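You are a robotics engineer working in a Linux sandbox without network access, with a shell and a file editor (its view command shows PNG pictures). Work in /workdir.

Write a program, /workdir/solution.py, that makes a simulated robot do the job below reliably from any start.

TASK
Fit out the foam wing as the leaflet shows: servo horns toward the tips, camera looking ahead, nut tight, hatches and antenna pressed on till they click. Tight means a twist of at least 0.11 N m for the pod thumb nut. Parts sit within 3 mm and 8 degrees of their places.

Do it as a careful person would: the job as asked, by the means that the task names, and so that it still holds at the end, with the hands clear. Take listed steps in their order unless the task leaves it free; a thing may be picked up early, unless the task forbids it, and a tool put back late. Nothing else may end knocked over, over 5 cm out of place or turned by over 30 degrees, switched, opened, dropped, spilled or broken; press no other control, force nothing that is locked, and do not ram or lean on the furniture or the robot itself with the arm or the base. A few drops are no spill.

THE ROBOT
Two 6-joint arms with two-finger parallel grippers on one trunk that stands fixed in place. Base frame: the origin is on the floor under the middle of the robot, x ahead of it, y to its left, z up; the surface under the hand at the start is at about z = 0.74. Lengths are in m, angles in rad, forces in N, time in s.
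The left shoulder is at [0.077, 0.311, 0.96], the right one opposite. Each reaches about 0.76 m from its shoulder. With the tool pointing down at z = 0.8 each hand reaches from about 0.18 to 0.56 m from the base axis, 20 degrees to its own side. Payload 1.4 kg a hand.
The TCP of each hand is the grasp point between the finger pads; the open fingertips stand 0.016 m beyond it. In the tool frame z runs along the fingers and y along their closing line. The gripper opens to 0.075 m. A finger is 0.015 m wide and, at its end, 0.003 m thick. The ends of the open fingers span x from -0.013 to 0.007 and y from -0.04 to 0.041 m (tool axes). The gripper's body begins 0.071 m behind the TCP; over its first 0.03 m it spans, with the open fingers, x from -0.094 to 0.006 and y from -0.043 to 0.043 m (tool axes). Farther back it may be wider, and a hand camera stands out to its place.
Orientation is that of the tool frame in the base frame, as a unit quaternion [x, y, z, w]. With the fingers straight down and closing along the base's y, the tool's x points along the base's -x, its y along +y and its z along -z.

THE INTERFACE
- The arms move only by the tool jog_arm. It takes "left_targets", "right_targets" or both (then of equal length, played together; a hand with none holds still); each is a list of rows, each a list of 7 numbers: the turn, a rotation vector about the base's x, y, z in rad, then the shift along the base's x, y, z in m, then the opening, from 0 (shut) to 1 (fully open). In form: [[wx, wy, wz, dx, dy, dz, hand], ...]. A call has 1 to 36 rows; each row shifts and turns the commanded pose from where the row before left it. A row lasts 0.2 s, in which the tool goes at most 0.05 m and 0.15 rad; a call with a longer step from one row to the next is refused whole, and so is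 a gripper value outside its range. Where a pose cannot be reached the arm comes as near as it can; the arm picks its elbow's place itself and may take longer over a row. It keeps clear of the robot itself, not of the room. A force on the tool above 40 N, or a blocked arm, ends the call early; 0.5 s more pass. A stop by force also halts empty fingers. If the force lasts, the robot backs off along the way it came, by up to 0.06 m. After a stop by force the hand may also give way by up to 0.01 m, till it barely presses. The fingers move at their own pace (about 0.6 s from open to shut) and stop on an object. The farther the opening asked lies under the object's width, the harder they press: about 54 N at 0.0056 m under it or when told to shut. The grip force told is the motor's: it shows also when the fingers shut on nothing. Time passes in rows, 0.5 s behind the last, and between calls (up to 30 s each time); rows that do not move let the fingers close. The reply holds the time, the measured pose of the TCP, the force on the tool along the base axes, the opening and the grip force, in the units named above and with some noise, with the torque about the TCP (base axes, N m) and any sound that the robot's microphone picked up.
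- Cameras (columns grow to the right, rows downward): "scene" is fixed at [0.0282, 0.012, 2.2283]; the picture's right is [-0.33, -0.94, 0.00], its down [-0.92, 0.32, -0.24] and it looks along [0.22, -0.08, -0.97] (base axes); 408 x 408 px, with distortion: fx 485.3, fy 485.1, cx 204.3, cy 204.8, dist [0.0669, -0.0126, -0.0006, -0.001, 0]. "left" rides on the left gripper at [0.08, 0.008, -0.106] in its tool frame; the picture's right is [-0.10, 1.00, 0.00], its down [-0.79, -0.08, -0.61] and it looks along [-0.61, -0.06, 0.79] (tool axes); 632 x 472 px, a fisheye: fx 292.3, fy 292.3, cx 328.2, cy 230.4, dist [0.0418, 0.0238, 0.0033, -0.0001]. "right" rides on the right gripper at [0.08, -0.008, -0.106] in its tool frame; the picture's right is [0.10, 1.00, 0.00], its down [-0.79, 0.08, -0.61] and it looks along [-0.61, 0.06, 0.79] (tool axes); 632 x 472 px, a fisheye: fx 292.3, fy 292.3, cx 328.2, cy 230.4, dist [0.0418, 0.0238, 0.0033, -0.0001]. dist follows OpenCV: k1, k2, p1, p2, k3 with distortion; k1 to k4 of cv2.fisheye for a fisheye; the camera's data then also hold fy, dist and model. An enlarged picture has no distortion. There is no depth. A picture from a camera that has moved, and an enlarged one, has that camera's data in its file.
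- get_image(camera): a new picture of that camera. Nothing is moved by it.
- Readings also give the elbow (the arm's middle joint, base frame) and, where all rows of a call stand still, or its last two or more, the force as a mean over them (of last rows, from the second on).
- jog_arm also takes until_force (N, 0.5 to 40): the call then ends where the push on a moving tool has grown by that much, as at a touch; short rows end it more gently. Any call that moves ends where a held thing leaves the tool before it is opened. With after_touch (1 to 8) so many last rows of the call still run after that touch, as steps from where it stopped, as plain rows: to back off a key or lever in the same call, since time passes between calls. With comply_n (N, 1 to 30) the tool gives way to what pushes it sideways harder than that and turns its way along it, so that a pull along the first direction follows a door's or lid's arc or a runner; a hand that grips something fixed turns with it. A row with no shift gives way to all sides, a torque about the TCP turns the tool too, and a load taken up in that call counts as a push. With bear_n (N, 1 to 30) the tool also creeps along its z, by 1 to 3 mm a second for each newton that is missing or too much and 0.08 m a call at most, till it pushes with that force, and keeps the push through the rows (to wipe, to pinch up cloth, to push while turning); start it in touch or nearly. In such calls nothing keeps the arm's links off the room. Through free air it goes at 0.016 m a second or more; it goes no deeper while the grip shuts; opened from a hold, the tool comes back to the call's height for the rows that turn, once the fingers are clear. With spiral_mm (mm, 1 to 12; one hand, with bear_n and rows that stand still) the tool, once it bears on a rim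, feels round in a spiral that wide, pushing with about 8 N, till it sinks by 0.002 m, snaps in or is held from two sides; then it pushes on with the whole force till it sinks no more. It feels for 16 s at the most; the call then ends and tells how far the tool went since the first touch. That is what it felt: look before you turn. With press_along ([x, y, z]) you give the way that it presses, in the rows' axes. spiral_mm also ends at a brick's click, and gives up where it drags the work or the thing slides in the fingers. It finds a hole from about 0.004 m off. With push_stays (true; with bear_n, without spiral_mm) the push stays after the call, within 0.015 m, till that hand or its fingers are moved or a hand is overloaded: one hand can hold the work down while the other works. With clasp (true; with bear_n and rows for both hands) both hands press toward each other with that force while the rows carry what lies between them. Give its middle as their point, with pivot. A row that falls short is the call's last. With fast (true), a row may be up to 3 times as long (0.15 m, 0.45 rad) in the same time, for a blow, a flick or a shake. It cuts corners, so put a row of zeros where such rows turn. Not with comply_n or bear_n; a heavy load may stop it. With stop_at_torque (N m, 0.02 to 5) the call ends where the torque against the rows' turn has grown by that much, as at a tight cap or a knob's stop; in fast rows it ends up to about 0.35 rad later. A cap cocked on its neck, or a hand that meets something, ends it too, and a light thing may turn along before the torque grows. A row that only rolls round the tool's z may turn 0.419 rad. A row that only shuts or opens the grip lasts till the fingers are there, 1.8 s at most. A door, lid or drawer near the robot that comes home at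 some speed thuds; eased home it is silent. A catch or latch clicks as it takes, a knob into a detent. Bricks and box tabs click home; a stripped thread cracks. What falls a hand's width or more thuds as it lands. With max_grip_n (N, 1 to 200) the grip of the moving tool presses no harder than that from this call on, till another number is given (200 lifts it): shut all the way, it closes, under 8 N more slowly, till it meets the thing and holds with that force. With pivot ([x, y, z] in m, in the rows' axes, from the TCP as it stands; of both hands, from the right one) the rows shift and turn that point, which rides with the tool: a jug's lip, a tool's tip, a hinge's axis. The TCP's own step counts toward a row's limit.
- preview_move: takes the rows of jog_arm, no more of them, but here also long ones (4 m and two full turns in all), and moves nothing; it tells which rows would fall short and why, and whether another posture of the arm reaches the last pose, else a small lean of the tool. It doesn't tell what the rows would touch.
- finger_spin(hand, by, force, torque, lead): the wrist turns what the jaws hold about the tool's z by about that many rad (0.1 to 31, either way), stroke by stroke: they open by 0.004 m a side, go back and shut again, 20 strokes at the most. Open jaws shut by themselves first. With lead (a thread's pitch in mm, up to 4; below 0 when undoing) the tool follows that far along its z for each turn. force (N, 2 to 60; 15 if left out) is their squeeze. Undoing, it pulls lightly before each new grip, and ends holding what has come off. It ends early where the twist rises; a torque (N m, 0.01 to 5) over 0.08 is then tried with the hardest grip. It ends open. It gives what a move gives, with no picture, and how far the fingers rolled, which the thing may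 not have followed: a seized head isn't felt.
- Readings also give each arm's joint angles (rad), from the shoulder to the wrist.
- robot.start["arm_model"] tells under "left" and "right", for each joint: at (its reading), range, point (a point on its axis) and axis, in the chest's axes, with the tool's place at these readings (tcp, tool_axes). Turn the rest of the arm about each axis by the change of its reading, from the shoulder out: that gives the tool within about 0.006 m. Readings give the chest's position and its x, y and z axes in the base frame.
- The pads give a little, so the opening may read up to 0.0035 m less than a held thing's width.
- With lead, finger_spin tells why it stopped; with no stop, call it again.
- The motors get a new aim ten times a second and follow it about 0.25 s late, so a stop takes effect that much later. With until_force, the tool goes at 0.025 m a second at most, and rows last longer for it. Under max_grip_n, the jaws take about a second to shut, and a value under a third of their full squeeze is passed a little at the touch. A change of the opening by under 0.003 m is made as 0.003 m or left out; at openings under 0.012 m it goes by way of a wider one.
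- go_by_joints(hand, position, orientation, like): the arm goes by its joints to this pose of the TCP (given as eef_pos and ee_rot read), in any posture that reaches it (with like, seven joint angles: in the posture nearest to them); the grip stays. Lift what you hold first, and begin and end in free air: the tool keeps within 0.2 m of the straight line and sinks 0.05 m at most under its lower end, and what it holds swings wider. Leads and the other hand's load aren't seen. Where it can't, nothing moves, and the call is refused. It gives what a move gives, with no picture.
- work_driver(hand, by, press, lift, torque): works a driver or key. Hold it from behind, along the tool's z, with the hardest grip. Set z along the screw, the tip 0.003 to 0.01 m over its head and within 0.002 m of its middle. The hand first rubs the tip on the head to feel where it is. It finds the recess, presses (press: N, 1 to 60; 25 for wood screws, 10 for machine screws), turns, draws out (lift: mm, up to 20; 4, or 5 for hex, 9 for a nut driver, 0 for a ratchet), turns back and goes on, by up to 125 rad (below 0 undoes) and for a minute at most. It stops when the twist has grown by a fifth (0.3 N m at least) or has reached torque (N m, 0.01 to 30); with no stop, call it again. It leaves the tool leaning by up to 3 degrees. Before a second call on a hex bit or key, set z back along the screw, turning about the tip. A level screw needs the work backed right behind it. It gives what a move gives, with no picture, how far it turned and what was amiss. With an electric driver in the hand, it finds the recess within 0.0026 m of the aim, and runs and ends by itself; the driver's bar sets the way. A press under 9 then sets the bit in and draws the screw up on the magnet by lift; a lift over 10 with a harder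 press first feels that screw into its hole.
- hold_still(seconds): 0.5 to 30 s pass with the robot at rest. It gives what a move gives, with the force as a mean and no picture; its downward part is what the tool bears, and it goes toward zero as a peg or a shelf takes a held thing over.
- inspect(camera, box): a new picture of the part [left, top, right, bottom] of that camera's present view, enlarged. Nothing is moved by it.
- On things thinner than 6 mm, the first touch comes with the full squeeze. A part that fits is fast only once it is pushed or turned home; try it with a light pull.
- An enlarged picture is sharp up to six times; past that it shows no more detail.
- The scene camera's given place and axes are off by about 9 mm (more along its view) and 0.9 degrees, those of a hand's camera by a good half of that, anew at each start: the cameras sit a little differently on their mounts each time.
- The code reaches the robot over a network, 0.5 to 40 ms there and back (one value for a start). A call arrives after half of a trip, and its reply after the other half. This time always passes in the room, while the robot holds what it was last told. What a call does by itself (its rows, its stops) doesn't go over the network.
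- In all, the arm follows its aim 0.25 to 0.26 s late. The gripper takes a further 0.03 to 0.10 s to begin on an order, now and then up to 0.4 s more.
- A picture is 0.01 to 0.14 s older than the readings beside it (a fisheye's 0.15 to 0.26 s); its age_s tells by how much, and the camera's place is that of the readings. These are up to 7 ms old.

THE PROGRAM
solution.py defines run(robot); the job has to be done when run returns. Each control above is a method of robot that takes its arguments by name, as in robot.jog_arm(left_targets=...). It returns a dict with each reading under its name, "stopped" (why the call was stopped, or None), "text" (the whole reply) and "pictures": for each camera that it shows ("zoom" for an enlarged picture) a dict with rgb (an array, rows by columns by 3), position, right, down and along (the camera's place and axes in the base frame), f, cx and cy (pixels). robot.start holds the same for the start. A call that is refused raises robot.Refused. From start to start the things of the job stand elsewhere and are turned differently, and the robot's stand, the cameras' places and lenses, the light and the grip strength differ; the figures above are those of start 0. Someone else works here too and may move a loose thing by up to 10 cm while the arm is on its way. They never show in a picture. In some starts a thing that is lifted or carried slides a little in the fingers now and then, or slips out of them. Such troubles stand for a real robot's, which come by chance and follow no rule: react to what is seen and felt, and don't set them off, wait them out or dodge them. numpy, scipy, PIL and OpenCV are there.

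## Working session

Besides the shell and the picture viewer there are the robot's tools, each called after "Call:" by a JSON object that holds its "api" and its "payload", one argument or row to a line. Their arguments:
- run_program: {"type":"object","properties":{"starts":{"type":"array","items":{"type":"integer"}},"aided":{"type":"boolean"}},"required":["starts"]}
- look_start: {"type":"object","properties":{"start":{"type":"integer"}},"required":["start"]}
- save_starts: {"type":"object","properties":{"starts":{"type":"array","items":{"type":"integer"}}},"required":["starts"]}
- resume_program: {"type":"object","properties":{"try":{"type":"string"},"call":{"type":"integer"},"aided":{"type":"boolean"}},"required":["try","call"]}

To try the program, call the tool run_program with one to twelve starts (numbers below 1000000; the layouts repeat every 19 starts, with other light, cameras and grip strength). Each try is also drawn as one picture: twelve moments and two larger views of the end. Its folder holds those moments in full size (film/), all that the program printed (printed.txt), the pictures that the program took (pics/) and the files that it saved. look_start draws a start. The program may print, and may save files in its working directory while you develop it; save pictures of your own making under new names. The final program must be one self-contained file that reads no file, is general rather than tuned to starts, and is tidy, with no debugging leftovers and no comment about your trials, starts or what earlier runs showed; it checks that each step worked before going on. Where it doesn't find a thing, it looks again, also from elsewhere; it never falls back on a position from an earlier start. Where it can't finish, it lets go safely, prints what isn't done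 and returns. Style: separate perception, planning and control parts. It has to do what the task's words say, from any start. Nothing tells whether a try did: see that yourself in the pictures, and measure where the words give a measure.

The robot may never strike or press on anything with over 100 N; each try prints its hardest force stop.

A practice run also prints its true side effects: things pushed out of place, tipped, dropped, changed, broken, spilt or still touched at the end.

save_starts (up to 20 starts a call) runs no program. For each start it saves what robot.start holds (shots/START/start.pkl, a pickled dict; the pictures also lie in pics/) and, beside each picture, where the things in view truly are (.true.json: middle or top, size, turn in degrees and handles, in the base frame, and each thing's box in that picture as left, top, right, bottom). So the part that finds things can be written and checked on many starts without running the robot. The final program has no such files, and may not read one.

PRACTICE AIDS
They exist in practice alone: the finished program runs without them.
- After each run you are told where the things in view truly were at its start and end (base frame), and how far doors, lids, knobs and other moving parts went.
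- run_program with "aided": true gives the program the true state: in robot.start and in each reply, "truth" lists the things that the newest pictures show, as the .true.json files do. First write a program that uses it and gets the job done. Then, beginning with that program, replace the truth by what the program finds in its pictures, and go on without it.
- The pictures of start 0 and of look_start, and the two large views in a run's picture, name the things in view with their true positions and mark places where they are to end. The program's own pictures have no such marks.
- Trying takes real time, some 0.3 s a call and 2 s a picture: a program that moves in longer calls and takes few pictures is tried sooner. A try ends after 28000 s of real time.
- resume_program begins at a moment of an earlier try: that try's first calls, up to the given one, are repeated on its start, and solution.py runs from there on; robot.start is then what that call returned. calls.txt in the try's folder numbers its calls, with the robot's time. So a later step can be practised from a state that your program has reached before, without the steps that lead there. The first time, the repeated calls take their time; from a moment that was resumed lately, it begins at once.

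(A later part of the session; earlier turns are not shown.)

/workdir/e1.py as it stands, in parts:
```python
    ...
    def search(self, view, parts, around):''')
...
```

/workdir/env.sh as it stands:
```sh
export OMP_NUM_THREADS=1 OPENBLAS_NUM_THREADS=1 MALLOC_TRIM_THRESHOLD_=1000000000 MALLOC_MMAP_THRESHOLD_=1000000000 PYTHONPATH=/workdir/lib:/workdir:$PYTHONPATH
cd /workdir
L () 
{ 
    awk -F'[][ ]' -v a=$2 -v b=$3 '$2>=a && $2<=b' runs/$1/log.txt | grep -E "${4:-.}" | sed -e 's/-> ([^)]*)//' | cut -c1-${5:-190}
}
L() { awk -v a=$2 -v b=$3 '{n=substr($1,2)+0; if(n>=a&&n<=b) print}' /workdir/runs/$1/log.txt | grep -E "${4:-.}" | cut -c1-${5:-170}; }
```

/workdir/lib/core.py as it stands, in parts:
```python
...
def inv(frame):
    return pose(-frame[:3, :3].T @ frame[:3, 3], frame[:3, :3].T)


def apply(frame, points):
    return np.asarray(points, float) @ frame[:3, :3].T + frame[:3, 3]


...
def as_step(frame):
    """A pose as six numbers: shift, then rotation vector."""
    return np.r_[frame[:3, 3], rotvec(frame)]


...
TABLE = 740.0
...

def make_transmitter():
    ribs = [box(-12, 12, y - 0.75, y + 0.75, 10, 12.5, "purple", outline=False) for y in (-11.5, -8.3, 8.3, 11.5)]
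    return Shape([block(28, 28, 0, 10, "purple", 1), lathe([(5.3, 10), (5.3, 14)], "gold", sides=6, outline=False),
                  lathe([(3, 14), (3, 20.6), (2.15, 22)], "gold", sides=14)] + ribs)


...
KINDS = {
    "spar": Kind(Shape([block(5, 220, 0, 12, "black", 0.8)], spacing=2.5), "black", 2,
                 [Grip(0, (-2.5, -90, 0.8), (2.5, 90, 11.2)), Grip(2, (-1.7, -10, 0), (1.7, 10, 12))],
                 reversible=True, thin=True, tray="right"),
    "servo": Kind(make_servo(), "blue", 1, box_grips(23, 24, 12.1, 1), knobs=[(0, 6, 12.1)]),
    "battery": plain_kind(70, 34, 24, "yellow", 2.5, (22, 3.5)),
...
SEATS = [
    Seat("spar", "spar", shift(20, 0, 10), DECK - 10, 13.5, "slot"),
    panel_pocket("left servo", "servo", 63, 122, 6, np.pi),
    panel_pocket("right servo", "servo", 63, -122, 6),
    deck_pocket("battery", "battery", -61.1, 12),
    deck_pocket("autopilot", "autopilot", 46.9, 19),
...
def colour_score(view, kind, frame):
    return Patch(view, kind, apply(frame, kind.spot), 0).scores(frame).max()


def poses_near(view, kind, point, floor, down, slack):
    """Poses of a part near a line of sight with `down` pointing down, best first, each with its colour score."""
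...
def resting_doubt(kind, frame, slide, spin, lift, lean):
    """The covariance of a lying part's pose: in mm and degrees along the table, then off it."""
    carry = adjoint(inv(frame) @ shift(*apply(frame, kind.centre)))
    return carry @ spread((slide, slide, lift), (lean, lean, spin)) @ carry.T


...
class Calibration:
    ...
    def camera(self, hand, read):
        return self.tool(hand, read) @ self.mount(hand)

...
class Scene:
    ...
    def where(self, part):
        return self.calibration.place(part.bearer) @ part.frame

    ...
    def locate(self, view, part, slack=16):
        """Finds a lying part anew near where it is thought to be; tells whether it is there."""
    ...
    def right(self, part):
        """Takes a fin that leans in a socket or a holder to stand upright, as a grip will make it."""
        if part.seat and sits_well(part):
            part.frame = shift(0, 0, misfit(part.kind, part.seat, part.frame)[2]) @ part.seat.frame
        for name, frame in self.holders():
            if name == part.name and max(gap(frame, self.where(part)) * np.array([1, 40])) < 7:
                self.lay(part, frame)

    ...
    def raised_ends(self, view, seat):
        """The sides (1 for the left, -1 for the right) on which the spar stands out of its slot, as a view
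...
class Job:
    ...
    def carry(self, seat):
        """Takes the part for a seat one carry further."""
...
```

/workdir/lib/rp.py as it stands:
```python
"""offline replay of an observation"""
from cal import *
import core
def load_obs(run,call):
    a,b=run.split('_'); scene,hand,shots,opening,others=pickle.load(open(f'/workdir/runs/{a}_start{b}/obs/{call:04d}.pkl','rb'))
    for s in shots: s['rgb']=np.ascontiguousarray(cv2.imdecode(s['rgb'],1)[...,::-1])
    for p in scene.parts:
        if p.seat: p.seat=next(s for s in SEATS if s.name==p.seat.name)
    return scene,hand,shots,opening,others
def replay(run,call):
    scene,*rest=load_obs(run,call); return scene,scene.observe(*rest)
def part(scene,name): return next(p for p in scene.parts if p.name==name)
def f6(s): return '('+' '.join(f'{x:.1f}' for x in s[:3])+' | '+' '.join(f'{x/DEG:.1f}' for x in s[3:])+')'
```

```bash
cd /workdir; sed -n 290,358p src/k_job.py; cat src/j_arm.py
```

```text
        return at[:2] + 0.5 * way

    def lower_in(self, arm, part, seat, aside, short, lean=(0, 0, 0)):
        """Lowers a held part from the mouth of its seat as far as the fingers can follow; tells whether it is caught."""
        depth, limit = max(short - 3, 0), max(seat.caught - 1.5, short - 0.5)
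        at = self.steer(arm, part, seat, np.r_[aside, max(seat.rim - 3, depth - 1)], lean, 4)
        at = self.sink(arm, part, seat, np.r_[at[:2], depth], lean, 6)
        if at[2] > depth + 1 and seat.fit in ("pocket", "slot"):
            at = self.steer(arm, part, seat, np.r_[at[:2] - np.clip(aside, -1, 1), at[2] - 2], lean)
        if seat.fit == "pocket" and limit + 1 > at[2] > max(depth, limit - 3.5):
            self.rig.calibration.loosen("wing", 1.8, 0.5)
            self.look_at_load(arm, part)
            return not self.scene.wing_seen or np.abs(self.misfit(arm, part, seat)[:2]).max() < 2.5
        return at[2] < limit

    def slot_in(self, arm, part, seat, corner, lean, short):
        """Dips a held part into its slot and lowers it along the slot's end; tells whether it is caught.
        The spar, which the fingers cannot follow far, is let go with its end still dipped."""
        along, across = slot_axes(seat)
        height = seat.rim - (1 if part.name == "fin" else 4)
        if not self.feel_for(arm, part, seat, np.r_[-4 * corner * along, height], lean, across):
            return False
        aside = self.push_to_walls(arm, part, seat, corner * along, height, lean)
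        return self.lower_in(arm, part, seat, aside, short, lean * (part.name == "spar"))

    def snap_on(self, arm, part, seat, feeling):
        """Presses a held part home, if need be after feeling for its clips; tells whether it went on."""
        if seat.fit == "clips":
            self.steer(arm, part, seat, np.r_[0, 0, seat.rim - 2], rows=3)
        elif not self.feel_for(arm, part, seat, np.r_[0, 0, seat.rim - 4.5], np.zeros(3), unit((inv(self.scene.wing) @ arm.tool)[:2, 0])):
            return False
        part.clicked = feeling and arm.feel_in(SNAP_FORCES[0]) or arm.press_down(SNAP_FORCES[0])
        self.rig.calibration.loosen("wing", 2, 0.6)
        if part.clicked:
            return True
        self.look_at_load(arm, part)
        at = self.misfit(arm, part, seat)
        return at[2] < seat.caught - 1.5 and np.linalg.norm(at[:2]) < 2

    def screw_on(self, arm, part, seat):
        """Sets the nut on the stud and gives it a first turn; tells whether it has stayed on."""
        self.steer(arm, part, seat, np.r_[0, 0, seat.caught - 1], rows=3)
        arm.move(*arm.rolls(1)[:36], bear_n=3)
        self.rig.calibration.loosen("wing", 4, 3)
        self.look_at_load(arm, part)
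        at = self.misfit(arm, part, seat)
        return np.linalg.norm(at[:2]) < 5 and -2 < at[2] < seat.rim - 0.3

    def hover(self, arm, part, seat):
        """Brings a held part over its seat and measures where it is."""
        hold = self.hold_for(part, seat)
        goal = shift(0, 0, seat.rim + 22 - hold.short) @ hold.tool
        arm.travel(arm.rolls(-1, goal)[:18][-1] if seat.fit == "thread" else goal)
        view = self.look_at_load(arm, part)
        return self.scene.wing_seen or self.scene.find_anew(view, "wing")

    def enter(self, arm, part, seat, hold, corner, feeling):
        """One attempt to bring a held part from over its seat into it; tells whether it is caught."""
        lean, aims = way_in(seat, corner)
        self.line_up(arm, part, seat, aims, lean)
        if seat.fit == "thread":
            return self.screw_on(arm, part, seat)
        if seat.clicks and arm.tool[2, 2] < -math.cos(UPRIGHT):
            return self.snap_on(arm, part, seat, feeling and seat.fit == "clips")
        if seat.fit == "slot":
            return self.slot_in(arm, part, seat, corner, lean, hold.short)
        aside = self.push_to_walls(arm, part, seat, corner, aims[-1][2] - 0.5, lean) if seat.fit == "pocket" else np.zeros(2)
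        return self.lower_in(arm, part, seat, aside, hold.short)

# ======================================================================================
# Control: the arms and their cameras
# ======================================================================================


class Trouble(Exception):
    """A step did not work as planned."""


class Slip(Trouble):
    """A part has left the fingers."""


class Rig:
    """The robot, with what is known of it and of the scene."""

    def __init__(self, robot):
        self.robot, self.reply, self.clicks = robot, robot.start, 0
        chest = np.array(robot.start["chest position"])
        kinematics = {hand: Kinematics(robot.start["arm_model"][hand], chest) for hand in HANDS}
        mounts = {hand: inv(tool_pose(robot.start, hand)) @ camera_pose(robot.start["pictures"][hand]) for hand in HANDS}
        self.calibration = Calibration(kinematics, dict(mounts), ["wing"] + [tray.name for tray in TRAYS.values()])
        self.scene = Scene(self.calibration, mounts)
        self.planner = Planner(self.scene)
        self.arms = {hand: Arm(self, hand, Picture(robot.start["pictures"][hand])) for hand in HANDS}

    def call(self, control, **arguments):
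        try:
            reply = getattr(self.robot, control)(**arguments)
        except self.robot.Refused as refusal:
            raise Trouble(f"{control} was refused: {refusal}") from refusal
        if "left_eef_pos" in reply:
            self.reply = reply
        self.clicks += any("heard" in line and ("click" in line or "snap" in line) for line in reply["text"].splitlines())
        return reply


class Arm:
    """One arm.  Poses are true ones; the calibration turns them into what the motors read."""
    ROW_SHIFT, ROW_TURN, MOST_ROWS = 45.0, 0.14, 36

    def __init__(self, rig, hand, lens):
        self.rig, self.hand, self.lens = rig, hand, lens
        self.opening = FULL_OPENING     # as last asked for
        self.grip_width = 0.0           # of what the fingers hold

    @property
    def other(self):
        return next(arm for arm in self.rig.arms.values() if arm is not self)

    @property
    def read(self):
        return tool_pose(self.rig.reply, self.hand)

    @property
    def tool(self):
        return self.rig.calibration.tool(self.hand, self.read)

    @property
    def width(self):
        return 1000 * self.rig.reply[f"{self.hand}_gripper_width"]

    @property
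    def force(self):
        return np.array(self.rig.reply[f"{self.hand}_contact_force"])

    def as_obstacles(self):
        part = self.rig.scene.load(self.hand)
        load = [(part.kind.shape, self.tool @ part.frame)] if part else []
        return arm_obstacles(self.rig.calibration.kinematics[self.hand], self.tool, self.width) + load

    def jog(self, steps, **options):
        """Sends steps (shift, rotation vector) as rows; tells why they were stopped, if they were."""
        rows = [[*map(float, step[3:]), *(float(value) / 1000 for value in step[:3]), self.opening / FULL_OPENING] for step in steps]
        for first in range(0, len(rows), self.MOST_ROWS):
            reply = self.rig.call("jog_arm", **{f"{self.hand}_targets": rows[first:first + self.MOST_ROWS]}, **options)
            self.mind_load()
            if reply["stopped"]:
                return reply["stopped"]
        return None

    def mind_load(self):
        part = self.rig.scene.load(self.hand)
        if part and self.width < max(0.4 * self.grip_width, self.grip_width - 12):
            self.rig.scene.lose(part, self.tool[:3, 3])
            raise Slip(f"the {part.name} slipped out of the fingers")

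    def steps_through(self, tools, stride, swing):
        """Even steps from where the arm is through a list of poses."""
        reads = np.array([self.read, *self.rig.calibration.reading(self.hand, np.array(tools))])
        turns = Rotation.from_matrix(reads[:, :3, :3])
        effort = np.maximum(np.linalg.norm(np.diff(reads[:, :3, 3], axis=0), axis=1) / stride,
                            (turns[1:] * turns[:-1].inv()).magnitude() / swing)
        along = np.r_[0, np.cumsum(effort + 1e-6)]
        marks = np.linspace(0, along[-1], math.ceil(along[-1]) + 1)
        places, turns = np.c_[[np.interp(marks, along, column) for column in reads[:, :3, 3].T]].T, Slerp(along, turns)(marks)
        return np.c_[np.diff(places, axis=0), (turns[1:] * turns[:-1].inv()).as_rotvec()]

    def move(self, *tools, stride=ROW_SHIFT, swing=ROW_TURN, **options):
        return self.jog(self.steps_through(tools, stride, swing), **options)

    def settle(self, tool, tolerance, tries=3):
        """Corrects the arm's place until the fingertips are within a tolerance of where they should be."""
        for _ in range(tries):
            distance, angle = gap(self.tool @ shift(0, 0, TIP), tool @ shift(0, 0, TIP))
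            if distance < tolerance and angle < 0.02 * tolerance:
                break
            self.move(tool)

    def route(self, goal):
        return self.rig.planner.route(self.hand, self.tool, goal, max(self.width, self.opening), self.other.as_obstacles())

    def travel(self, goal):
        """Goes to a pose by a route that is clear of everything."""
        if max(gap(self.tool, goal) * np.array([1, 100])) < 4:
            return
        route = self.route(goal)
        if route is None:
            raise Trouble(f"there is no free way for the {self.hand} arm")
        stopped = self.move(*route)
        if stopped or max(gap(self.tool, goal) * np.array([1, 100])) > 25:
            raise Trouble(f"the {self.hand} arm did not arrive: {stopped or 'it fell short'}")

    def park(self):
        if gap(self.tool, goal := self.rig.planner.parking(self.hand))[0] > 20:
            self.travel(goal)

    def set_opening(self, opening, **options):
        self.opening = float(np.clip(opening, 0, FULL_OPENING))
        self.jog([np.zeros(6)], **options)

    def press_down(self, force):
        """Presses straight down until the force is reached; tells whether something clicked."""
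        clicks = self.rig.clicks
        self.jog([np.r_[0, 0, -5, 0, 0, 0]] * math.ceil(force * 0.6 + 2), until_force=force)
        self.rig.calibration.shake(self.hand)
        return self.rig.clicks > clicks

    def feel_in(self, force):
        """Feels a held part onto its post and presses it; tells whether something clicked."""
        clicks = self.rig.clicks
        self.jog([np.zeros(6)] * 8, bear_n=force, spiral_mm=3)
        self.press_down(2)
        return self.rig.clicks > clicks

    def rolls(self, way, tool=None):
        return self.rig.planner.rolls(self.hand, self.tool if tool is None else tool, way, self.width, self.other.as_obstacles())

    def shoot(self, *focuses):
        """A picture, and an enlarged one of each (point, radius)."""
        time.sleep(0.35)        # pictures are older than the readings
        shots = [self.rig.call("get_image", camera=self.hand)["pictures"][self.hand]]
        back = inv(self.rig.calibration.camera(self.hand, self.read))
        for point, radius in focuses:
            local = apply(back, point)
            if self.lens.holds(local):
                half = int(np.clip(radius / self.lens.pixel_size(local), 53, 200))
                centre = np.clip(self.lens.project(local), half, self.lens.size - half).astype(int)
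                box = [*(centre - half).tolist(), *(centre + half).tolist()]
                shots.insert(0, self.rig.call("inspect", camera=self.hand, box=box)["pictures"]["zoom"])
        return shots

    def look(self, *focuses):
        return self.rig.scene.observe(self.hand, self.shoot(*focuses), self.width, self.other.as_obstacles())

    def look_at(self, point, distance, focuses, used=(), ways=DOWN):
        """Goes to where the camera sees a point well and looks; gives None if there is no such place."""
        others = self.other.as_obstacles()
        self.opening = self.opening if self.rig.scene.load(self.hand) else FULL_OPENING
        choices = [self.rig.planner.viewpoint(self.hand, point, distance * farther, others, used, ways) + (farther,)
                   for farther in (1, 1.25, 1.6, 2)]
        for _, tool, _ in sorted(choices, key=lambda choice: choice[0] + 2.5 * choice[2]):
            if tool is not None and self.route(tool) is not None:
                self.travel(tool)
                return self.look(*focuses)
        return None

    def rise(self, height, way=Z):
        goal = shift(*height * way) @ self.tool
        for _ in range(3):
            self.move(goal, stride=15)
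            if (goal - self.tool)[:3, 3] @ way < 12:
                break
```

```bash
cd /workdir; source env.sh
cat > t23.py <<'E'
from rp import *
for run,calls in (('032_10',[69]),('032_11',[85]),('032_13',[47]),('032_2',[61]),('032_3',[71]),('032_6',[65]),('032_8',[71]),('032_1',[51,63,75])):
    for c in calls:
        sc,v=replay(run,c); print(run,c,sc.wing_seen,sc.raised_ends(v,SEATS[0]), f6(np.r_[apply(inv(sc.wing),v.camera[:3,3]),0,0,0]))
for run,c,name in (('032_0',42,'spar'),('032_0',46,'spar'),('032_0',54,'spar'),('032_10',169,'transmitter')):
    sc,v=replay(run,c); p=part(sc,name)
    if p.lies:
        print(run,c,'before',f6(as_step(sc.where(p)))); print(sc.locate(v,p),p.score,f6(as_step(sc.where(p))),sc.where(p)[2,:3].round(2))
    else:
        sc.search(v,[p],p.lost_at); print(run,c,'search',p.score,p.lies and (f6(as_step(sc.where(p))),sc.where(p)[2,:3].round(2)))
E
python3 t23.py; L 032_start0 30 60 'look|locate|search|NOTE|plan'
```

```text
032_10 69 True None (-108.6 -13.9 170.2 | 0.0 0.0 0.0)
032_11 85 True [] (-101.6 37.4 169.8 | 0.0 0.0 0.0)
032_13 47 True [] (-105.5 -34.8 171.5 | 0.0 0.0 0.0)
032_2 61 True [] (-102.3 -42.8 168.8 | 0.0 0.0 0.0)
032_3 71 True [] (-111.3 -6.1 170.5 | 0.0 0.0 0.0)
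032_6 65 True [] (-103.7 -35.3 168.3 | 0.0 0.0 0.0)
032_8 71 True [] (-104.6 -39.8 171.8 | 0.0 0.0 0.0)
032_1 51 True [1] (-108.6 -18.3 173.3 | 0.0 0.0 0.0)
032_1 63 True [1] (-109.0 -18.4 175.4 | 0.0 0.0 0.0)
032_1 75 True [1] (-110.1 -19.1 177.4 | 0.0 0.0 0.0)
032_0 42 before (280.2 -4.3 740.0 | 0.0 0.0 135.0)
True 0.5357747672866151 (289.3 -5.2 743.0 | -31.6 13.0 132.3) [-0.45  0.    0.89]
032_0 46 before (288.5 -4.3 742.8 | -31.7 13.0 132.5)
True 0.5352205897221656 (285.5 -4.3 749.4 | -42.7 17.3 130.3) [-0.59 -0.    0.81]
032_0 54 before (285.4 -4.3 749.4 | -42.7 17.3 130.3)
True 0.6781847522000428 (271.6 -19.7 738.5 | -0.0 0.0 134.6) [-0.  0.  1.]
032_10 169 before (264.2 55.0 740.0 | 0.0 0.0 -0.0)
True 0.6534544416736806 (269.0 54.5 738.5 | -0.0 -0.0 -0.1) [ 0. -0.  1.]
[30 48s] look L wing (-4.4 7.0 -2.8 | 0.5 0.2 -0.3)
[31 54s] NOTE the spar cannot be put in as it is held
[34 57s] look R wing (3.1 -5.0 -3.2 | -0.5 0.1 0.0) load 0.82 (0.1 -0.3 0.2 | 0.2 -0.6 0.0)  
[39 64s] plan 2.5s spar spar 3.7 right tilt 15 head 45 open 14 short 0.0 > right tilt 15 head -89 open 12 short 13.5 tip (0.0 -0.5 4.2) w 5.0
[42 66s] look R wing (-0.7 1.7 -1.1 | 0.1 -0.3 0.1)
[42 66s] locate 1.2s spar True 0.53 (-7.1 -5.8 2.8 | -0.1 27.0 0.3) up 0.89 oriented True
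[42 66s] plan 3.3s spar spar 5.0 left tilt 39 head -142 open 12 short 0.0 > left tilt 30 head -89 open 12 short 13.5 tip (0.0 -1.8 4.9) w 5.0
[46 80s] look L wing (1.7 3.8 0.1 | -0.0 -0.2 0.4)
[46 80s] locate 1.4s spar True 0.55 (-1.1 1.9 6.8 | -0.2 9.3 0.3) up 0.81 oriented True
[50 86s] NOTE the fingers did not close on the spar
[51 87s] plan 3.5s spar spar 8.2 left tilt 46 head -144 open 14 short 0.0 > left tilt 30 head -89 open 12 short 13.5 tip (0.0 -1.8 4.9) w 5.0
[54 91s] look L wing (-0.9 -0.5 -0.0 | 0.0 0.0 -0.3)
[54 91s] locate 1.5s spar True 0.68 (5.8 22.4 -10.0 | 0.4 -36.3 -1.1) up 1.00 oriented True
[55 95s] plan 1.6s spar spar 3.6 right tilt 15 head 45 open 14 short 0.0 > right tilt 15 head -89 open 12 short 13.5 tip (0.0 -0.5 4.2) w 5.0
[59 105s] look R wing (-0.0 0.6 0.0 | 0.1 -0.0 0.0)
[59 105s] locate 2.1s spar True 0.59 (-3.6 -23.9 7.2 | 3.8 25.9 1.7) up 0.90 oriented True
[59 105s] plan 3.1s spar spar 5.9 right tilt 26 head 46 open 14 short 0.0 > right tilt 0 head 91 open 12 short 13.5 tip (0.0 -1.0 5.6) w 5.0
```

```bash
cd /workdir; source env.sh; cat show2.py; python3 show2.py 420 032_0:42z,46z,54z,59z 032_10:69z,69f; grep -n "spar" src/c_catalogue.py; L 032_start0 59 80 'look|locate|search|NOTE|plan|SEAT'
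```

```text
import sys,glob,cv2,numpy as np
import os; os.path.exists("/workdir/v/a.png") and os.remove("/workdir/v/a.png")
size=int(sys.argv[1]); ims=[]
for a in sys.argv[2:]:
    r,a=a.split(':'); run=f"/workdir/runs/{r.replace('_','_start')}"
    for a in a.split(','):
        n=a.rstrip('zf'); f=sorted(glob.glob(f'{run}/an/{int(n):04d}*.jpg'))[0]; im=cv2.imread(f); k=im.shape[1]//632
        tiles=[im[:,632*i:632*i+632] for i in range(k)]
        for t in (tiles[:1] if a[-1]=='z' else tiles[-1:] if a[-1]=='f' else tiles):
            t=cv2.resize(t,(size,size),interpolation=cv2.INTER_AREA); cv2.putText(t,r+':'+n,(3,14),0,0.5,(255,0,255)); ims.append(t)
c=min(len(ims),1900//size); ims+=[ims[0]*0]*(-len(ims)%c)
cv2.imwrite('/workdir/v/a.png',np.vstack([np.hstack(ims[i:i+c]) for i in range(0,len(ims),c)]))
267:    "spar": Kind(Shape([block(5, 220, 0, 12, "black", 0.8)], spacing=2.5), "black", 2,
303:                  [("spar", shift(8, 67.9, TRAY_FLOOR) @ turn(Z, np.pi / 2))]),
338:    Seat("spar", "spar", shift(20, 0, 10), DECK - 10, 13.5, "slot"),
[59 105s] look R wing (-0.0 0.6 0.0 | 0.1 -0.0 0.0)
[59 105s] locate 2.1s spar True 0.59 (-3.6 -23.9 7.2 | 3.8 25.9 1.7) up 0.90 oriented True
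[59 105s] plan 3.1s spar spar 5.9 right tilt 26 head 46 open 14 short 0.0 > right tilt 0 head 91 open 12 short 13.5 tip (0.0 -1.0 5.6) w 5.0
[62 111s] look R wing (-0.1 -2.1 -2.1 | -0.3 0.3 -0.5)
[62 111s] locate 1.2s spar True 0.47 (8.9 0.9 -2.5 | -4.1 -25.8 -0.4) up 1.00 oriented True
[62 111s] plan 1.5s spar spar 3.7 right tilt 15 head 46 open 14 short 0.0 > right tilt 15 head -89 open 12 short 13.5 tip (0.0 -0.5 4.2) w 5.0
[65 116s] look R wing (0.4 1.7 2.0 | 0.2 -0.2 0.4)
[65 116s] locate 1.2s spar True 0.58 (-4.7 -0.9 3.2 | 0.1 27.8 -0.5) up 0.88 oriented True
[65 116s] plan 5.0s spar spar 7.5 left tilt 40 head -142 open 12 short 0.0 > left tilt 30 head -89 open 12 short 13.5 tip (0.0 -1.8 4.9) w 5.0
[69 130s] look L wing (-0.5 2.1 0.0 | 0.0 -0.0 0.3)
[69 130s] locate 3.7s spar True 0.54 (-0.7 1.3 8.6 | -0.3 9.7 0.4) up 0.79 oriented True
[69 130s] plan 7.2s spar table inf
[69 130s] NOTE there is no way to take the spar
[73 146s] look R wing (-1.7 -0.2 1.1 | -0.2 0.1 0.3)
[73 146s] search 5s spar:0.55
[76 154s] look R wing (2.7 -1.1 0.7 | 0.3 -0.1 -0.4)
[76 154s] search 3s spar:0.66*
[76 154s] plan 4.4s spar spar 4.9 left tilt 39 head -11 open 14 short 0.0 > left tilt 30 head -90 open 12 short 13.5 tip (0.0 -1.8 4.9) w 5.0
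[80 165s] look L wing (-3.3 -2.8 -1.2 | -0.4 -0.0 0.1)
[80 165s] locate 1.2s spar True 0.59 (3.2 -0.3 1.4 | 0.4 3.3 0.9) up 0.93 oriented True
```

View /workdir/v/a.png

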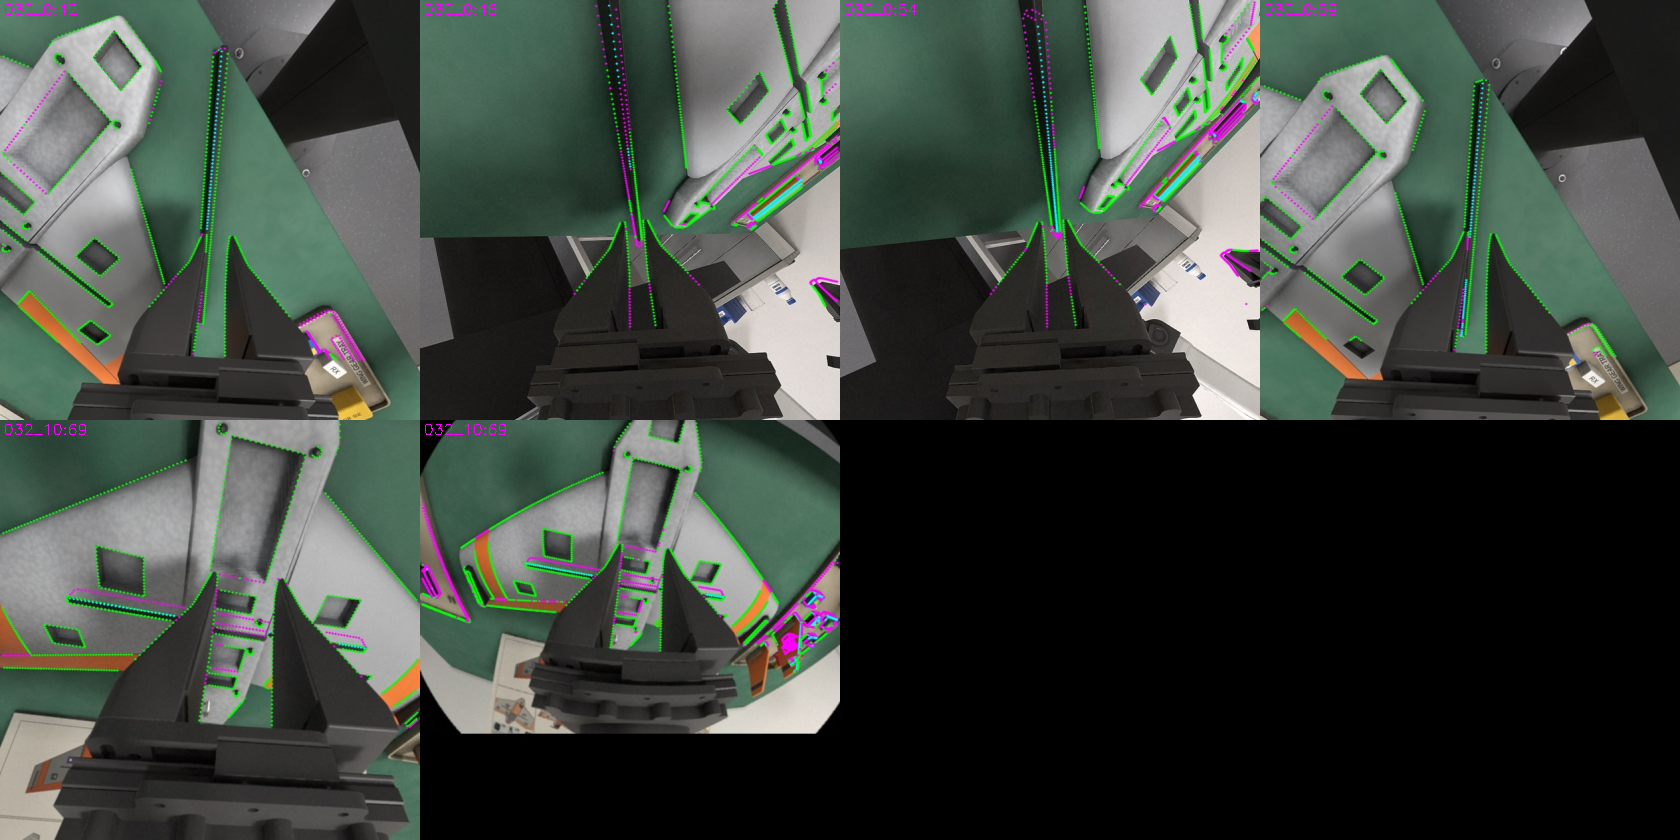

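```bash
cd /workdir; source env.sh; sed -n 196,356p src/c_catalogue.py
```

```text
    return Shape([Solid([[(0, y, 0), (150, y, 0), (150, y, 275), (125, y, 275)] for y in (-225, 225)], "white")], spacing=50)


@dataclass
class Grip:
    """Two opposite faces to hold a part by, given by the box between them."""
    axis: int               # the fingers close along this axis of the part
    low: tuple
    high: tuple


class Kind:
    """A kind of part.  It is the same after a turn of 360 / `turns` degrees about z, and also upside
    down if it is reversible.  `lettering` gives the half sizes of the print on its top.  A thin part
    shows only its edge to the camera of the hand that holds it.  One that topples stands on a narrow
    foot.  `knobs` are the points to press it on."""

    def __init__(self, shape, colour, turns, grips, lettering=None, reversible=False, thin=False, topples=False, tray="left", knobs=None):
        self.shape, self.colour, self.turns, self.grips = shape, colour, turns, grips
        self.lettering, self.thin, self.topples, self.tray = lettering, thin, topples, tray
        self.slender = thin or topples      # it takes a view from the side to tell how it is held
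        self.knobs = np.array(knobs or [(0, 0, shape.high[2])], float)
        self.symmetries = [turn(Z, 2 * np.pi * step / turns) for step in range(turns)]
        if reversible:
            self.symmetries += [shift(0, 0, shape.high[2]) @ turn(Y, np.pi) @ other for other in self.symmetries]
        square = abs(2 * shape.high[0] - shape.high[2]) < 2
        self.lookalikes = [shift(*shape.middle) @ turn(Y, angle * DEG) @ shift(*-shape.middle)
                           for angle in range(0, 360 if lettering else 1, 90 if square else 180)]
        coloured = np.vstack([solid.corners for solid in shape.solids if solid.colour == colour])
        self.spot, self.spot_size = (coloured.min(0) + coloured.max(0)) / 2, np.sort(np.ptp(coloured, axis=0) + 2)
        hull = ConvexHull(shape.corners).equations
        volumes = [np.prod(np.ptp(solid.corners, axis=0) + 2 * solid.radius) for solid in shape.solids]
        self.centre = np.average([solid.corners.mean(0) for solid in shape.solids], 0, volumes)
        heights = -(hull @ np.r_[self.centre, 1])
        self.rests = [-Z]       # the directions of the part that can point down
        for down in (X, -X, Y, -Y, Z):
            for _ in range(8):
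                face = (heights / np.maximum(hull[:, :3] @ down, 1e-9)).argmin()
                down = hull[face, :3]
            if heights[face] < 3 * heights.min() and all(
                    symmetry[:3, :3] @ down @ rest < 0.9 for rest in self.rests for symmetry in self.symmetries):
                self.rests.append(down)

    def resting(self, down, angle, x, y, floor):
        """The pose with `down` pointing down, turned by an angle, and with its coloured spot above (x, y)."""
        axis = np.cross(down, -Z)
        frame = turn(Z, angle) @ turn(unit(axis) if axis @ axis > 1e-9 else Y, math.acos(np.clip(-down[2], -1, 1)))
        spot = apply(frame, self.spot)
        return shift(x - spot[0], y - spot[1], floor - apply(frame, self.shape.corners)[:, 2].min()) @ frame


def box_grips(length, width, height, inset):
    """The pairs of faces of a block, with edges rounded by `inset`, that fit between the fingers."""
    low, high = np.array([-length / 2, -width / 2, 0]), np.array([length / 2, width / 2, height])
    return [Grip(axis, low + inset * (1 - way), high - inset * (1 - way)) for axis, way in enumerate(np.eye(3))
            if (high - low)[axis] < FULL_OPENING - 9]


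def plain_kind(length, width, height, colour, radius, lettering):
    return Kind(Shape([block(length, width, 0, height, colour, radius)]), colour, 2,
                box_grips(length, width, height, radius), lettering)


WING = make_wing()
WING_BODY = make_wing_body()
TRAY = make_tray()
TRAY_LABEL = Shape([box(-143, -131, -50, 50, 0, TRAY_FLOOR, "white")], spacing=50)
LEAFLET = make_leaflet()
SHELF = Shape([box(-200, 160, -425, 425, 795, 859, "black"), box(-200, 62, -425, 425, 859, 1060, "black")]
              + [box(0, 128, y - 60, y + 60, 859, 1022, "black") for y in (-300, 300)], spacing=1000)     # the robot's trunk
KINDS = {
    "spar": Kind(Shape([block(5, 220, 0, 12, "black", 0.8)], spacing=2.5), "black", 2,
                 [Grip(0, (-2.5, -90, 0.8), (2.5, 90, 11.2)), Grip(2, (-1.7, -10, 0), (1.7, 10, 12))],
                 reversible=True, thin=True, tray="right"),
    "servo": Kind(make_servo(), "blue", 1, box_grips(23, 24, 12.1, 1), knobs=[(0, 6, 12.1)]),
    "battery": plain_kind(70, 34, 24, "yellow", 2.5, (22, 3.5)),
    "autopilot": plain_kind(26, 36, 16, "green", 0.9, (4.5, 11)),
    "receiver": plain_kind(14, 28, 15, "white", 0.8, (3, 5)),
    "motor driver": plain_kind(15, 36, 15, "red", 3.1, (2, 11)),
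    "transmitter": Kind(make_transmitter(), "purple", 4, box_grips(28, 28, 10, 1), knobs=[(x, 0, 10) for x in (-10.5, 10.5)]),
    "satellite": Kind(Shape([block(24, 24, 0, 13, "black", 1), block(18.1, 18.1, 12, 17, "tan", 0.4)]), "black", 4,
                      box_grips(24, 24, 13, 1)),
    "pod": Kind(make_pod(), "crimson", 1, [Grip(1, (29, -10.9, 9), (32.5, 10.9, 29))],
                knobs=[(7, y, 3.5) for y in (-10, 10)]),
    "nut": Kind(make_nut(), "teal", 24, [Grip(1, (-1, -8.85, 3), (1, 8.85, 12)), Grip(2, (-5, -5, 0), (5, 5, 12))], tray="right"),
    "tail hatch": Kind(make_hatch(64, 16, "black"), "black", 2, [Grip(1, (-29, -27, 0), (29, 27, 11))], tray="right"),
    "nose hatch": Kind(make_hatch(114, 19, "orange"), "orange", 2, [Grip(1, (-54, -27, 0), (54, 27, 14))], tray="right"),
    "antenna": Kind(make_antenna(), "gold", 24, [Grip(1, (-1, -8.8, 31), (1, 8.8, 42.5)), Grip(2, (-4, -4, 0), (4, 4, 45))],
                    topples=True, tray="right"),
    "camera": Kind(make_camera(), "teal", 1, [Grip(1, (-3, -11.5, 10), (8, 11.5, 21.2))], knobs=[(2, 0, 24.9)]),
    "fin": Kind(make_fin(), "orange", 1, [Grip(1, (18, -2, 46), (36, 2, 77)), Grip(0, (-29.8, -2, 0), (29.8, 2, 21))],
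                thin=True, knobs=[(21, 0, 78)]),
}


@dataclass
class Tray:
    name: str
    body: Shape
    holders: list       # the kinds of part that it has holders for, each with its pose in the tray


TRAYS = {
    "left": Tray("gear tray", make_tray_body([(19.7, -61.9, 23, 5, 16), (101.7, -61.9, 23, 5, 16), (81.9, 20.1, 2, 2, 12)]),
                 [("fin", shift(19.7, -61.9, TRAY_FLOOR)), ("fin", shift(101.7, -61.9, TRAY_FLOOR)),
                  ("pod", shift(81.9, 20.1, TRAY_FLOOR))]),
    "right": Tray("hatch tray", make_tray_body([(-82, 67.9, 10, 5.5, 12), (98, 67.9, 10, 5.5, 12), (35, -59, 2.5, 2.5, 12)]),
                  [("spar", shift(8, 67.9, TRAY_FLOOR) @ turn(Z, np.pi / 2))]),
}


@dataclass(eq=False)
class Seat:
    """A part's place in the wing.  Coming down, the part first touches at the height `rim` over its
    place; it may be let go anywhere below the height `caught`.  `rise` tells how much higher a
    pocket's rim is on its +x and its +y side than opposite.  `leans` limits, in degrees, how far the
    tool may lean toward its camera's side."""
    name: str
    kind: str
    frame: np.ndarray
    rim: float
    caught: float
    fit: str
    rise: tuple = (0, 0)
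    leans: tuple = (-90, 90)

    @property
    def clicks(self):
        return self.fit in ("clips", "post")


def deck_pocket(name, kind, x, floor):
    return Seat(name, kind, shift(x, 0, floor), DECK - floor, min(DECK - floor - 0.5, 9), "pocket")


def panel_pocket(name, kind, x, y, floor, angle=0.0):
    half = KINDS[kind].shape.high[:2]
    rims = np.array([[wing_top(*(x, y) + side * half * way) for side in (1, -1)] for way in np.eye(2)]) - floor
    return Seat(name, kind, shift(x, y, floor) @ turn(Z, angle), rims.mean(), rims.min() - 0.5, "pocket", rims[:, 0] - rims[:, 1])


SEATS = [
    Seat("spar", "spar", shift(20, 0, 10), DECK - 10, 13.5, "slot"),
    panel_pocket("left servo", "servo", 63, 122, 6, np.pi),
    panel_pocket("right servo", "servo", 63, -122, 6),
    deck_pocket("battery", "battery", -61.1, 12),
    deck_pocket("autopilot", "autopilot", 46.9, 19),
    deck_pocket("radio receiver", "receiver", -7, 19),
    deck_pocket("motor driver", "motor driver", 75.1, 19),
    panel_pocket("video transmitter", "transmitter", -11, -72, 13),
    panel_pocket("satellite receiver", "satellite", -11, 72, 13),
    Seat("motor pod", "pod", shift(STUD_X, 0, DECK), 10, 3, "stud"),
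    Seat("thumb nut", "nut", shift(STUD_X, 0, DECK + 3.5), 6.5, 4, "thread", leans=(10, 35)),
    Seat("tail hatch", "tail hatch", shift(59, 0, DECK), 5, 3.5, "clips"),
    Seat("nose hatch", "nose hatch", shift(-47, 0, DECK), 5, 3.5, "clips"),
    Seat("antenna", "antenna", shift(-11, -72, 27), 8, 5, "post", leans=(-8, 8)),
    deck_pocket("camera", "camera", -123.2, 19),
    Seat("right fin", "fin", shift(79.2, -202, 3.3), 18.5, 13.5, "slot"),
    Seat("left fin", "fin", shift(79.2, 202, 3.3), 18.5, 13.5, "slot"),
]
NUT_SEAT = next(seat for seat in SEATS if seat.fit == "thread")
```

```bash
cd /workdir; source env.sh; cat > t24.py <<'E'
from rp import *
k=KINDS['spar']; print(k.rests)
for run,c in (('032_0',42),('032_0',46),('032_0',54),('032_0',59),('032_0',62),('032_0',65),('032_0',69),('032_0',80)):
    sc,v=replay(run,c); p=part(sc,'spar'); b=sc.where(p); point=apply(b,k.spot); out=[]
    for down in k.rests:
        for col,fr in poses_near(v,k,point,TABLE,down,16)[:1]:
            fit=v.fit(k.shape,fr,resting_doubt(k,fr,4,8,1.5,1),np.array([4,2,1.2])*0.6)
            out.append('%s col %.2f sup %.2f colfit %.2f at %s'%(down.round(0),col,fit.support,colour_score(v,k,fit.frame),apply(fit.frame,k.centre).round(1)))
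    print(c,' | '.join(out))
E
python3 t24.py; grep -i -A3 "spar" runs/032_start0/*.txt | grep -v log.txt | head -8 | cut -c1-200; L 032_start0 31 42 . 150; sed -n 1,204p src/d_fit.py | grep -n "def \|^[A-Z]"
```

```text
[array([-0., -0., -1.]), array([ 1., -0.,  0.])]
42 [-0. -0. -1.] col 0.70 sup 0.53 colfit 0.72 at [284.4  -3.2 746.3] | [ 1. -0.  0.] col 0.37 sup 0.31 colfit 0.36 at [276.3 -12.5 743.1]
46 [-0. -0. -1.] col 0.78 sup 0.57 colfit 0.84 at [270.1 -20.5 744.1] | [ 1. -0.  0.] col 0.64 sup 0.44 colfit 0.61 at [274.7 -13.5 743.4]
54 [-0. -0. -1.] col 0.77 sup 0.72 colfit 0.88 at [271.1 -20.8 743.9] | [ 1. -0.  0.] col 0.72 sup 0.48 colfit 0.75 at [271.6 -20.1 742.3]
59 [-0. -0. -1.] col 0.75 sup 0.53 colfit 0.87 at [284.9  -5.3 745.9] | [ 1. -0.  0.] col 0.42 sup 0.51 colfit 0.44 at [284.3  -9.  739.7]
62 [-0. -0. -1.] col 0.76 sup 0.50 colfit 0.81 at [284.6  -2.8 745. ] | [ 1. -0.  0.] col 0.58 sup 0.27 colfit 0.59 at [291.8  -0.  742.4]
65 [-0. -0. -1.] col 0.81 sup 0.53 colfit 0.86 at [283.9  -2.9 746.2] | [ 1. -0.  0.] col 0.46 sup 0.48 colfit 0.45 at [282.5  -7.2 739.5]
69 [-0. -0. -1.] col 0.76 sup 0.55 colfit 0.83 at [263.6 -26.8 744. ] | [ 1. -0.  0.] col 0.64 sup 0.31 colfit 0.62 at [274.1 -16.9 743.2]
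80 [-0. -0. -1.] col 0.41 sup 0.10 colfit 0.36 at [388.1 113.3 747.3] | [ 1. -0.  0.] col 0.42 sup 0.10 colfit 0.44 at [396.2 109.9 743.1]
--
--
--
--
--
--
runs/032_start0/printed.txt:NOT DONE ['spar', 'antenna']
[31 54s] L 13r (-21.7 478.8 26.7) -> (261.3 503.5 961.8) F (0.3 1.2 0.7) w74.9    
[31 54s] NOTE the spar cannot be put in as it is held
[32 57s] R 8r (-124.9 106.0 -24.5) -> (282.9 -2.9 790.3) F (-0.5 0.2 -0.5) w3.8    
[34 57s] look R wing (3.1 -5.0 -3.2 | -0.5 0.1 0.0) load 0.82 (0.1 -0.3 0.2 | 0.2 -0.6 0.0)  
[35 59s] R 2r (-2.1 0.5 -17.9) -> (282.8 -3.0 770.1) F (-1.1 -0.9 -0.2) w3.8    
[36 60s] R 3r (-1.3 0.2 -8.7) -> (282.8 -2.7 761.8) F (-0.7 -1.4 1.4) w3.8    
[37 61s] R 3r (-1.3 -0.1 -4.0) -> (282.1 -0.4 761.4) F (0.5 -0.3 2.8) w3.8    
[38 62s] R 1r (0.0 0.0 0.0) -> (280.8 -2.5 757.7) F (0.4 0.4 0.8) w29.8    
[39 64s] R 4r (-1.4 1.1 45.4) -> (277.4 -4.2 797.2) F (0.6 -0.6 0.8) w29.8    
[39 64s] plan 2.5s spar spar 3.7 right tilt 15 head 45 open 14 short 0.0 > right tilt 15 head -89 open 12 short 13.5 tip (0.0 -0.5 4.2) w 5.0
[40 66s] R 2r (8.0 4.3 19.4) -> (285.2 4.6 821.7) F (0.3 -1.1 0.4) w13.8    
[42 66s] look R wing (-0.7 1.7 -1.1 | 0.1 -0.3 0.1)
[42 66s] locate 1.2s spar True 0.53 (-7.1 -5.8 2.8 | -0.1 27.0 0.3) up 0.89 oriented True
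[42 66s] plan 3.3s spar spar 5.0 left tilt 39 head -142 open 12 short 0.0 > left tilt 30 head -89 open 12 short 13.5 tip (0.0 -1.8 4.9) w 5.0
6:HUES = {"blue": (-116, 22, 0.75), "yellow": (82, 14, 1.0), "gold": (79, 16, 0.85), "green": (168, 24, 0.55),
9:GLARE = 5.3     # above this log brightness, yellow bleaches
12:def colour_features(rgb):
20:def colour_lean(features, colour):
39:def ramp(values, zero, one):
43:def colour_match(features, colour):
65:    def __init__(self, data, balance=(1, 1, 1)):
73:    def project(self, points):
81:    def rays(self, pixels):
91:    def holds(self, points, border=3):
96:    def pixel_size(self, points):
101:    def sample(self, points, blur=0.7):
122:def find_edges(pictures, shape, frame, reach, blockers=(), choices=3):
180:def fit_shape(pictures, shape, guess, covariance, reaches, blockers=(), prior=None):
```

```bash
cd /workdir; source env.sh; sed -n 1,60p src/d_fit.py; sed -n 110,204p src/d_fit.py; sed -n 1,30p lib/cal.py | cut -c1-220
```

```text
# ======================================================================================
# Perception: pictures, colours and the fit of a shape to the edges in a picture
# ======================================================================================

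# Hue in degrees, its tolerance, and the usual saturation, in the measure of colour_features.
HUES = {"blue": (-116, 22, 0.75), "yellow": (82, 14, 1.0), "gold": (79, 16, 0.85), "green": (168, 24, 0.55),
        "red": (33, 14, 1.0), "crimson": (12, 14, 0.95), "purple": (-55, 25, 0.75), "teal": (-148, 20, 0.8),
        "orange": (62, 12, 1.0), "tray": (68, 30, 0.19), "table": (178, 25, 0.25)}
GLARE = 5.3     # above this log brightness, yellow bleaches


def colour_features(rgb):
    """Log brightness, saturation and hue of balanced colours."""
    logs = np.log(np.maximum(rgb, 0) + np.float32(10))
    a = (logs[..., 0] - logs[..., 1]) * np.float32(0.7071)
    b = (logs[..., 0] + logs[..., 1] - 2 * logs[..., 2]) * np.float32(0.4082)
    return logs.mean(-1), np.hypot(a, b), np.degrees(np.arctan2(b, a))


def colour_lean(features, colour):
    """How much a colour leans toward the named one; a step of 1 is a clear difference."""
    brightness, saturation, hue = features
    if colour in HUES:
        centre, tolerance, usual = HUES[colour]
        match = np.exp(-0.5 * (wrap(hue - centre, 360) / (1.5 * tolerance)) ** 2)
        glare = 8 * np.maximum(brightness - GLARE, -0.15) if colour == "yellow" else 0
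        return 4 * np.minimum(saturation / usual, 1.3) * match + glare
    if colour == "black":
        return -4 * brightness - 5 * saturation
    if colour == "hollow":
        return -7 * brightness
    if colour == "tan":
        return 3 * brightness
    if colour == "foam":
        return 2 * brightness - 6 * saturation
    return 4 * brightness - 8 * saturation


def ramp(values, zero, one):
    return np.clip((values - zero) / (one - zero), 0, 1)


def colour_match(features, colour):
    """From 0 to 1, how well a colour fits the named one."""
    brightness, saturation, hue = features
    if colour in HUES:
        centre, tolerance, usual = HUES[colour]
        match = ramp(np.abs(wrap(hue - centre, 360)), 1.7 * tolerance, 0.9 * tolerance)
        bleached = 0.75 * ramp(brightness, GLARE, GLARE + 0.08) * ramp(np.abs(hue - 88), 16, 10) if colour == "yellow" else 0
        match = match * ramp(saturation / (1 - bleached), 0.3 * usual, 0.55 * usual)
        return match * ramp(saturation, 2.6 * usual, 1.8 * usual) if usual < 0.3 else match
    warm = ramp(np.abs(hue - 65), 45, 25)
    if colour == "black":
        return ramp(brightness, 4.7, 4.35) * ramp(saturation - 0.17 * warm, 0.2, 0.12)
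    if colour == "tan":
        return ramp(brightness, 4.6, 5.0) * warm * ramp(saturation, 0.08, 0.15) * ramp(saturation, 0.55, 0.4)
    if colour == "foam":
        return ramp(brightness, 4.3, 4.7) * ramp(saturation, 0.17, 0.1)
    return ramp(brightness, 4.7, 5.0) * ramp(saturation + 0.04 * warm, 0.175, 0.115)

@dataclass
class Edges:
    """Edge points of a shape, each with the image edges that it may be."""
    index: np.ndarray       # which of the shape's edge points
    points: np.ndarray      # in the shape's frame
    planes: np.ndarray      # per candidate, the normal of the plane through the camera and the image edge
    merit: np.ndarray       # per candidate, from 0 to 1
    sigma: np.ndarray
    weight: np.ndarray
    crease: np.ndarray


def find_edges(pictures, shape, frame, reach, blockers=(), choices=3):
    """Searches across the shape's visible edges, each in the sharpest picture that shows it.
    `frame` is the shape's pose in the camera's frame; blockers are (shape, pose, margin)."""
    eye = inv(frame)[:3, 3]
    local, along, normal, shows, crease = shape.contour(eye)
    points = apply(frame, local)
    sizes = np.array([np.where(picture.holds(points), picture.pixel_size(points), np.inf) for picture in pictures])
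    index = np.flatnonzero(shows & np.isfinite(sizes.min(0)))
    probe = local[index] + 0.15 * normal[index] * (shape.owner[shape.edge[index]] >= 0)[:, None]
    hidden = shape.hides(eye, probe)
    hidden &= np.arange(len(shape.solids)) != shape.owner[shape.edge[index]][:, None]
    index = index[~hidden.any(1)]
    for other, other_frame, margin in blockers:
        back = inv(other_frame)
        index = index[~other.hides(back[:3, 3], apply(back, points[index]), margin, 0.5 + 2 * margin).any(1)]
    found = []
    for number, picture in enumerate(pictures):
        mine = index[sizes.argmin(0)[index] == number]
        if not len(mine):
            continue
        pixel = sizes[number, mine]
        stride = np.maximum(pixel * 0.8, reach / 12)
        half = int(np.clip(np.ceil(reach / stride.min()), 3, 12)) + 3
        tangent, across = along[mine] @ frame[:3, :3].T, normal[mine] @ frame[:3, :3].T
        line = points[mine, None] + (np.arange(-half, half + 1) * stride[:, None])[..., None] * across[:, None]
        width = (0.33 * shape.length[mine])[:, None, None] * tangent[:, None]
        blur = max(0.7, 0.6 * float(np.median(stride / pixel)))
        profile = sum(picture.sample(line + side * width, blur) for side in (-1, 0, 1)) / 3
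        slope = np.linalg.norm(profile[:, 2:] - profile[:, :-2], axis=-1)[:, 1:-1]
        features, lean = colour_features(profile), np.zeros(profile.shape[:2])
        colours = shape.colour[shape.edge[mine]]
        for colour in set(colours):
            lean[colours == colour] = colour_lean([f[colours == colour] for f in features], colour)
        fall = lean[:, 1:-5] - lean[:, 5:-1]
        before, strength, after = slope[:, :-2], slope[:, 1:-1], slope[:, 2:]
        merit = strength / (strength + 25) * ((strength >= before) & (strength > after) & (strength > 5))
        merit *= np.where(crease[mine, None], 0.6, np.clip(fall, 0.02, 1))
        best = np.argsort(-merit, 1)[:, :choices]
        peak = 0.5 * (before - after) / np.minimum(before - 2 * strength + after, -1e-6)
        offset = (best + np.clip(np.take_along_axis(peak, best, 1), -0.5, 0.5) - (half - 3)) * stride[:, None]
        planes = unit(np.cross(tangent[:, None], points[mine, None] + offset[..., None] * across[:, None]))
        planes *= np.sign(dot(planes, across[:, None]))[..., None]
        edge = shape.edge[mine]
        slack = shape.slack[edge] + crease[mine] * (0.1 + 0.4 * shape.radius[edge])
        found.append((mine, local[mine], planes, np.take_along_axis(merit, best, 1),
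                      np.hypot(slack, 0.5 * stride), np.minimum(shape.length[mine] / 3, 1), crease[mine]))
    return Edges(*(np.concatenate(column) for column in zip(*found))) if found else None


@dataclass
class Fit:
    frame: np.ndarray
    information: np.ndarray     # inverse covariance of a small step in the shape's own axes, from the edges alone
    support: float = 0.0        # share of the visible outline that lies on a fitting image edge
    seen: float = 0.0           # length of the visible outline
    edges: Edges = None


def fit_shape(pictures, shape, guess, covariance, reaches, blockers=(), prior=None):
    """Moves the shape from `guess` onto the image edges.  `covariance` tells how far it may lie from
    the prior pose (the guess, if none is given), in the shape's own axes."""
    frame, prior, stiffness = guess, guess if prior is None else prior, np.linalg.inv(covariance)
    fit = Fit(guess, np.zeros((6, 6)))
    for reach in reaches:
        edges = find_edges(pictures, shape, frame, reach, blockers)
        if edges is None:
            return Fit(frame, np.zeros((6, 6)))
        for scale in reach * np.array([0.6, 0.45, 0.3, 0.2, 0.15, 0.1]):
            planes = edges.planes @ frame[:3, :3]
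            miss = dot(edges.planes, apply(frame, edges.points)[:, None])
            width = np.hypot(scale, 1.5 * edges.sigma)[:, None]
            likely = edges.merit * np.exp(-0.5 * (miss / width) ** 2)
            likely /= likely.sum(1, keepdims=True) + 0.12
            weight = (likely * (edges.weight / (edges.sigma ** 2 + 0.1 * scale ** 2))[:, None]).ravel()
            rows = np.concatenate([planes, np.cross(edges.points[:, None], planes)], -1).reshape(-1, 6)
            information = 0.3 * (rows.T * weight) @ rows
            pull = 0.3 * (rows.T * weight) @ miss.ravel() + stiffness @ as_step(inv(prior) @ frame)
            frame = frame @ from_step(-np.linalg.solve(information + stiffness, pull))
        length = shape.length[edges.index] * ~edges.crease
        fit = Fit(frame, information, likely.sum(1) @ length / max(length.sum(), 1e-6), length.sum(), edges)
    return fit


"""offline model calibration + drawing helpers"""
import pickle, json, sys
sys.path.insert(0,'/workdir')
from core import *
from mont import mont
from scipy.optimize import least_squares
np.set_printoptions(precision=2,suppress=True,linewidth=200)
def camera_pose(p):
    R=np.array([p['right'],p['down'],p['along']],float).T; u,s,vt=np.linalg.svd(R); return pose(np.array(p['position'])*1000,u@vt)
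def groups(L):
    G=[]
    for l in L:
        if 'box' not in l: G.append([l])
        else: G[-1].append(l)
    return G
def survey_log(i): return pickle.load(open(f"/workdir/runs/{'006' if 1<=i<=9 else '007'}_start{i}/log.pkl",'rb'))
def truth(i):
    T={}
    for c in ('scene','left','right'):
        for t in json.load(open(f'/workdir/shots/{i}/pics/000_{c}.true.json'))['things']: T[(t['name'],tuple(t['centre']))]=t
    return list(T.values())
def draw(pic,items,scale=1,blockers=(),crop=None,im=None):
    if im is None:
        im=np.clip(pic.rgb,0,255).astype(np.uint8)
        if scale!=1: im=cv2.resize(im,None,fx=scale,fy=scale,interpolation=cv2.INTER_CUBIC)
    U=[]
    for shape,frame in items:
        e=find_edges([pic],shape,frame,0.8,blockers)
        if e is None: continue
        P=apply(frame,e.points); u=(pic.project(P)+0.5)*scale-0.5; U.append(u)
```

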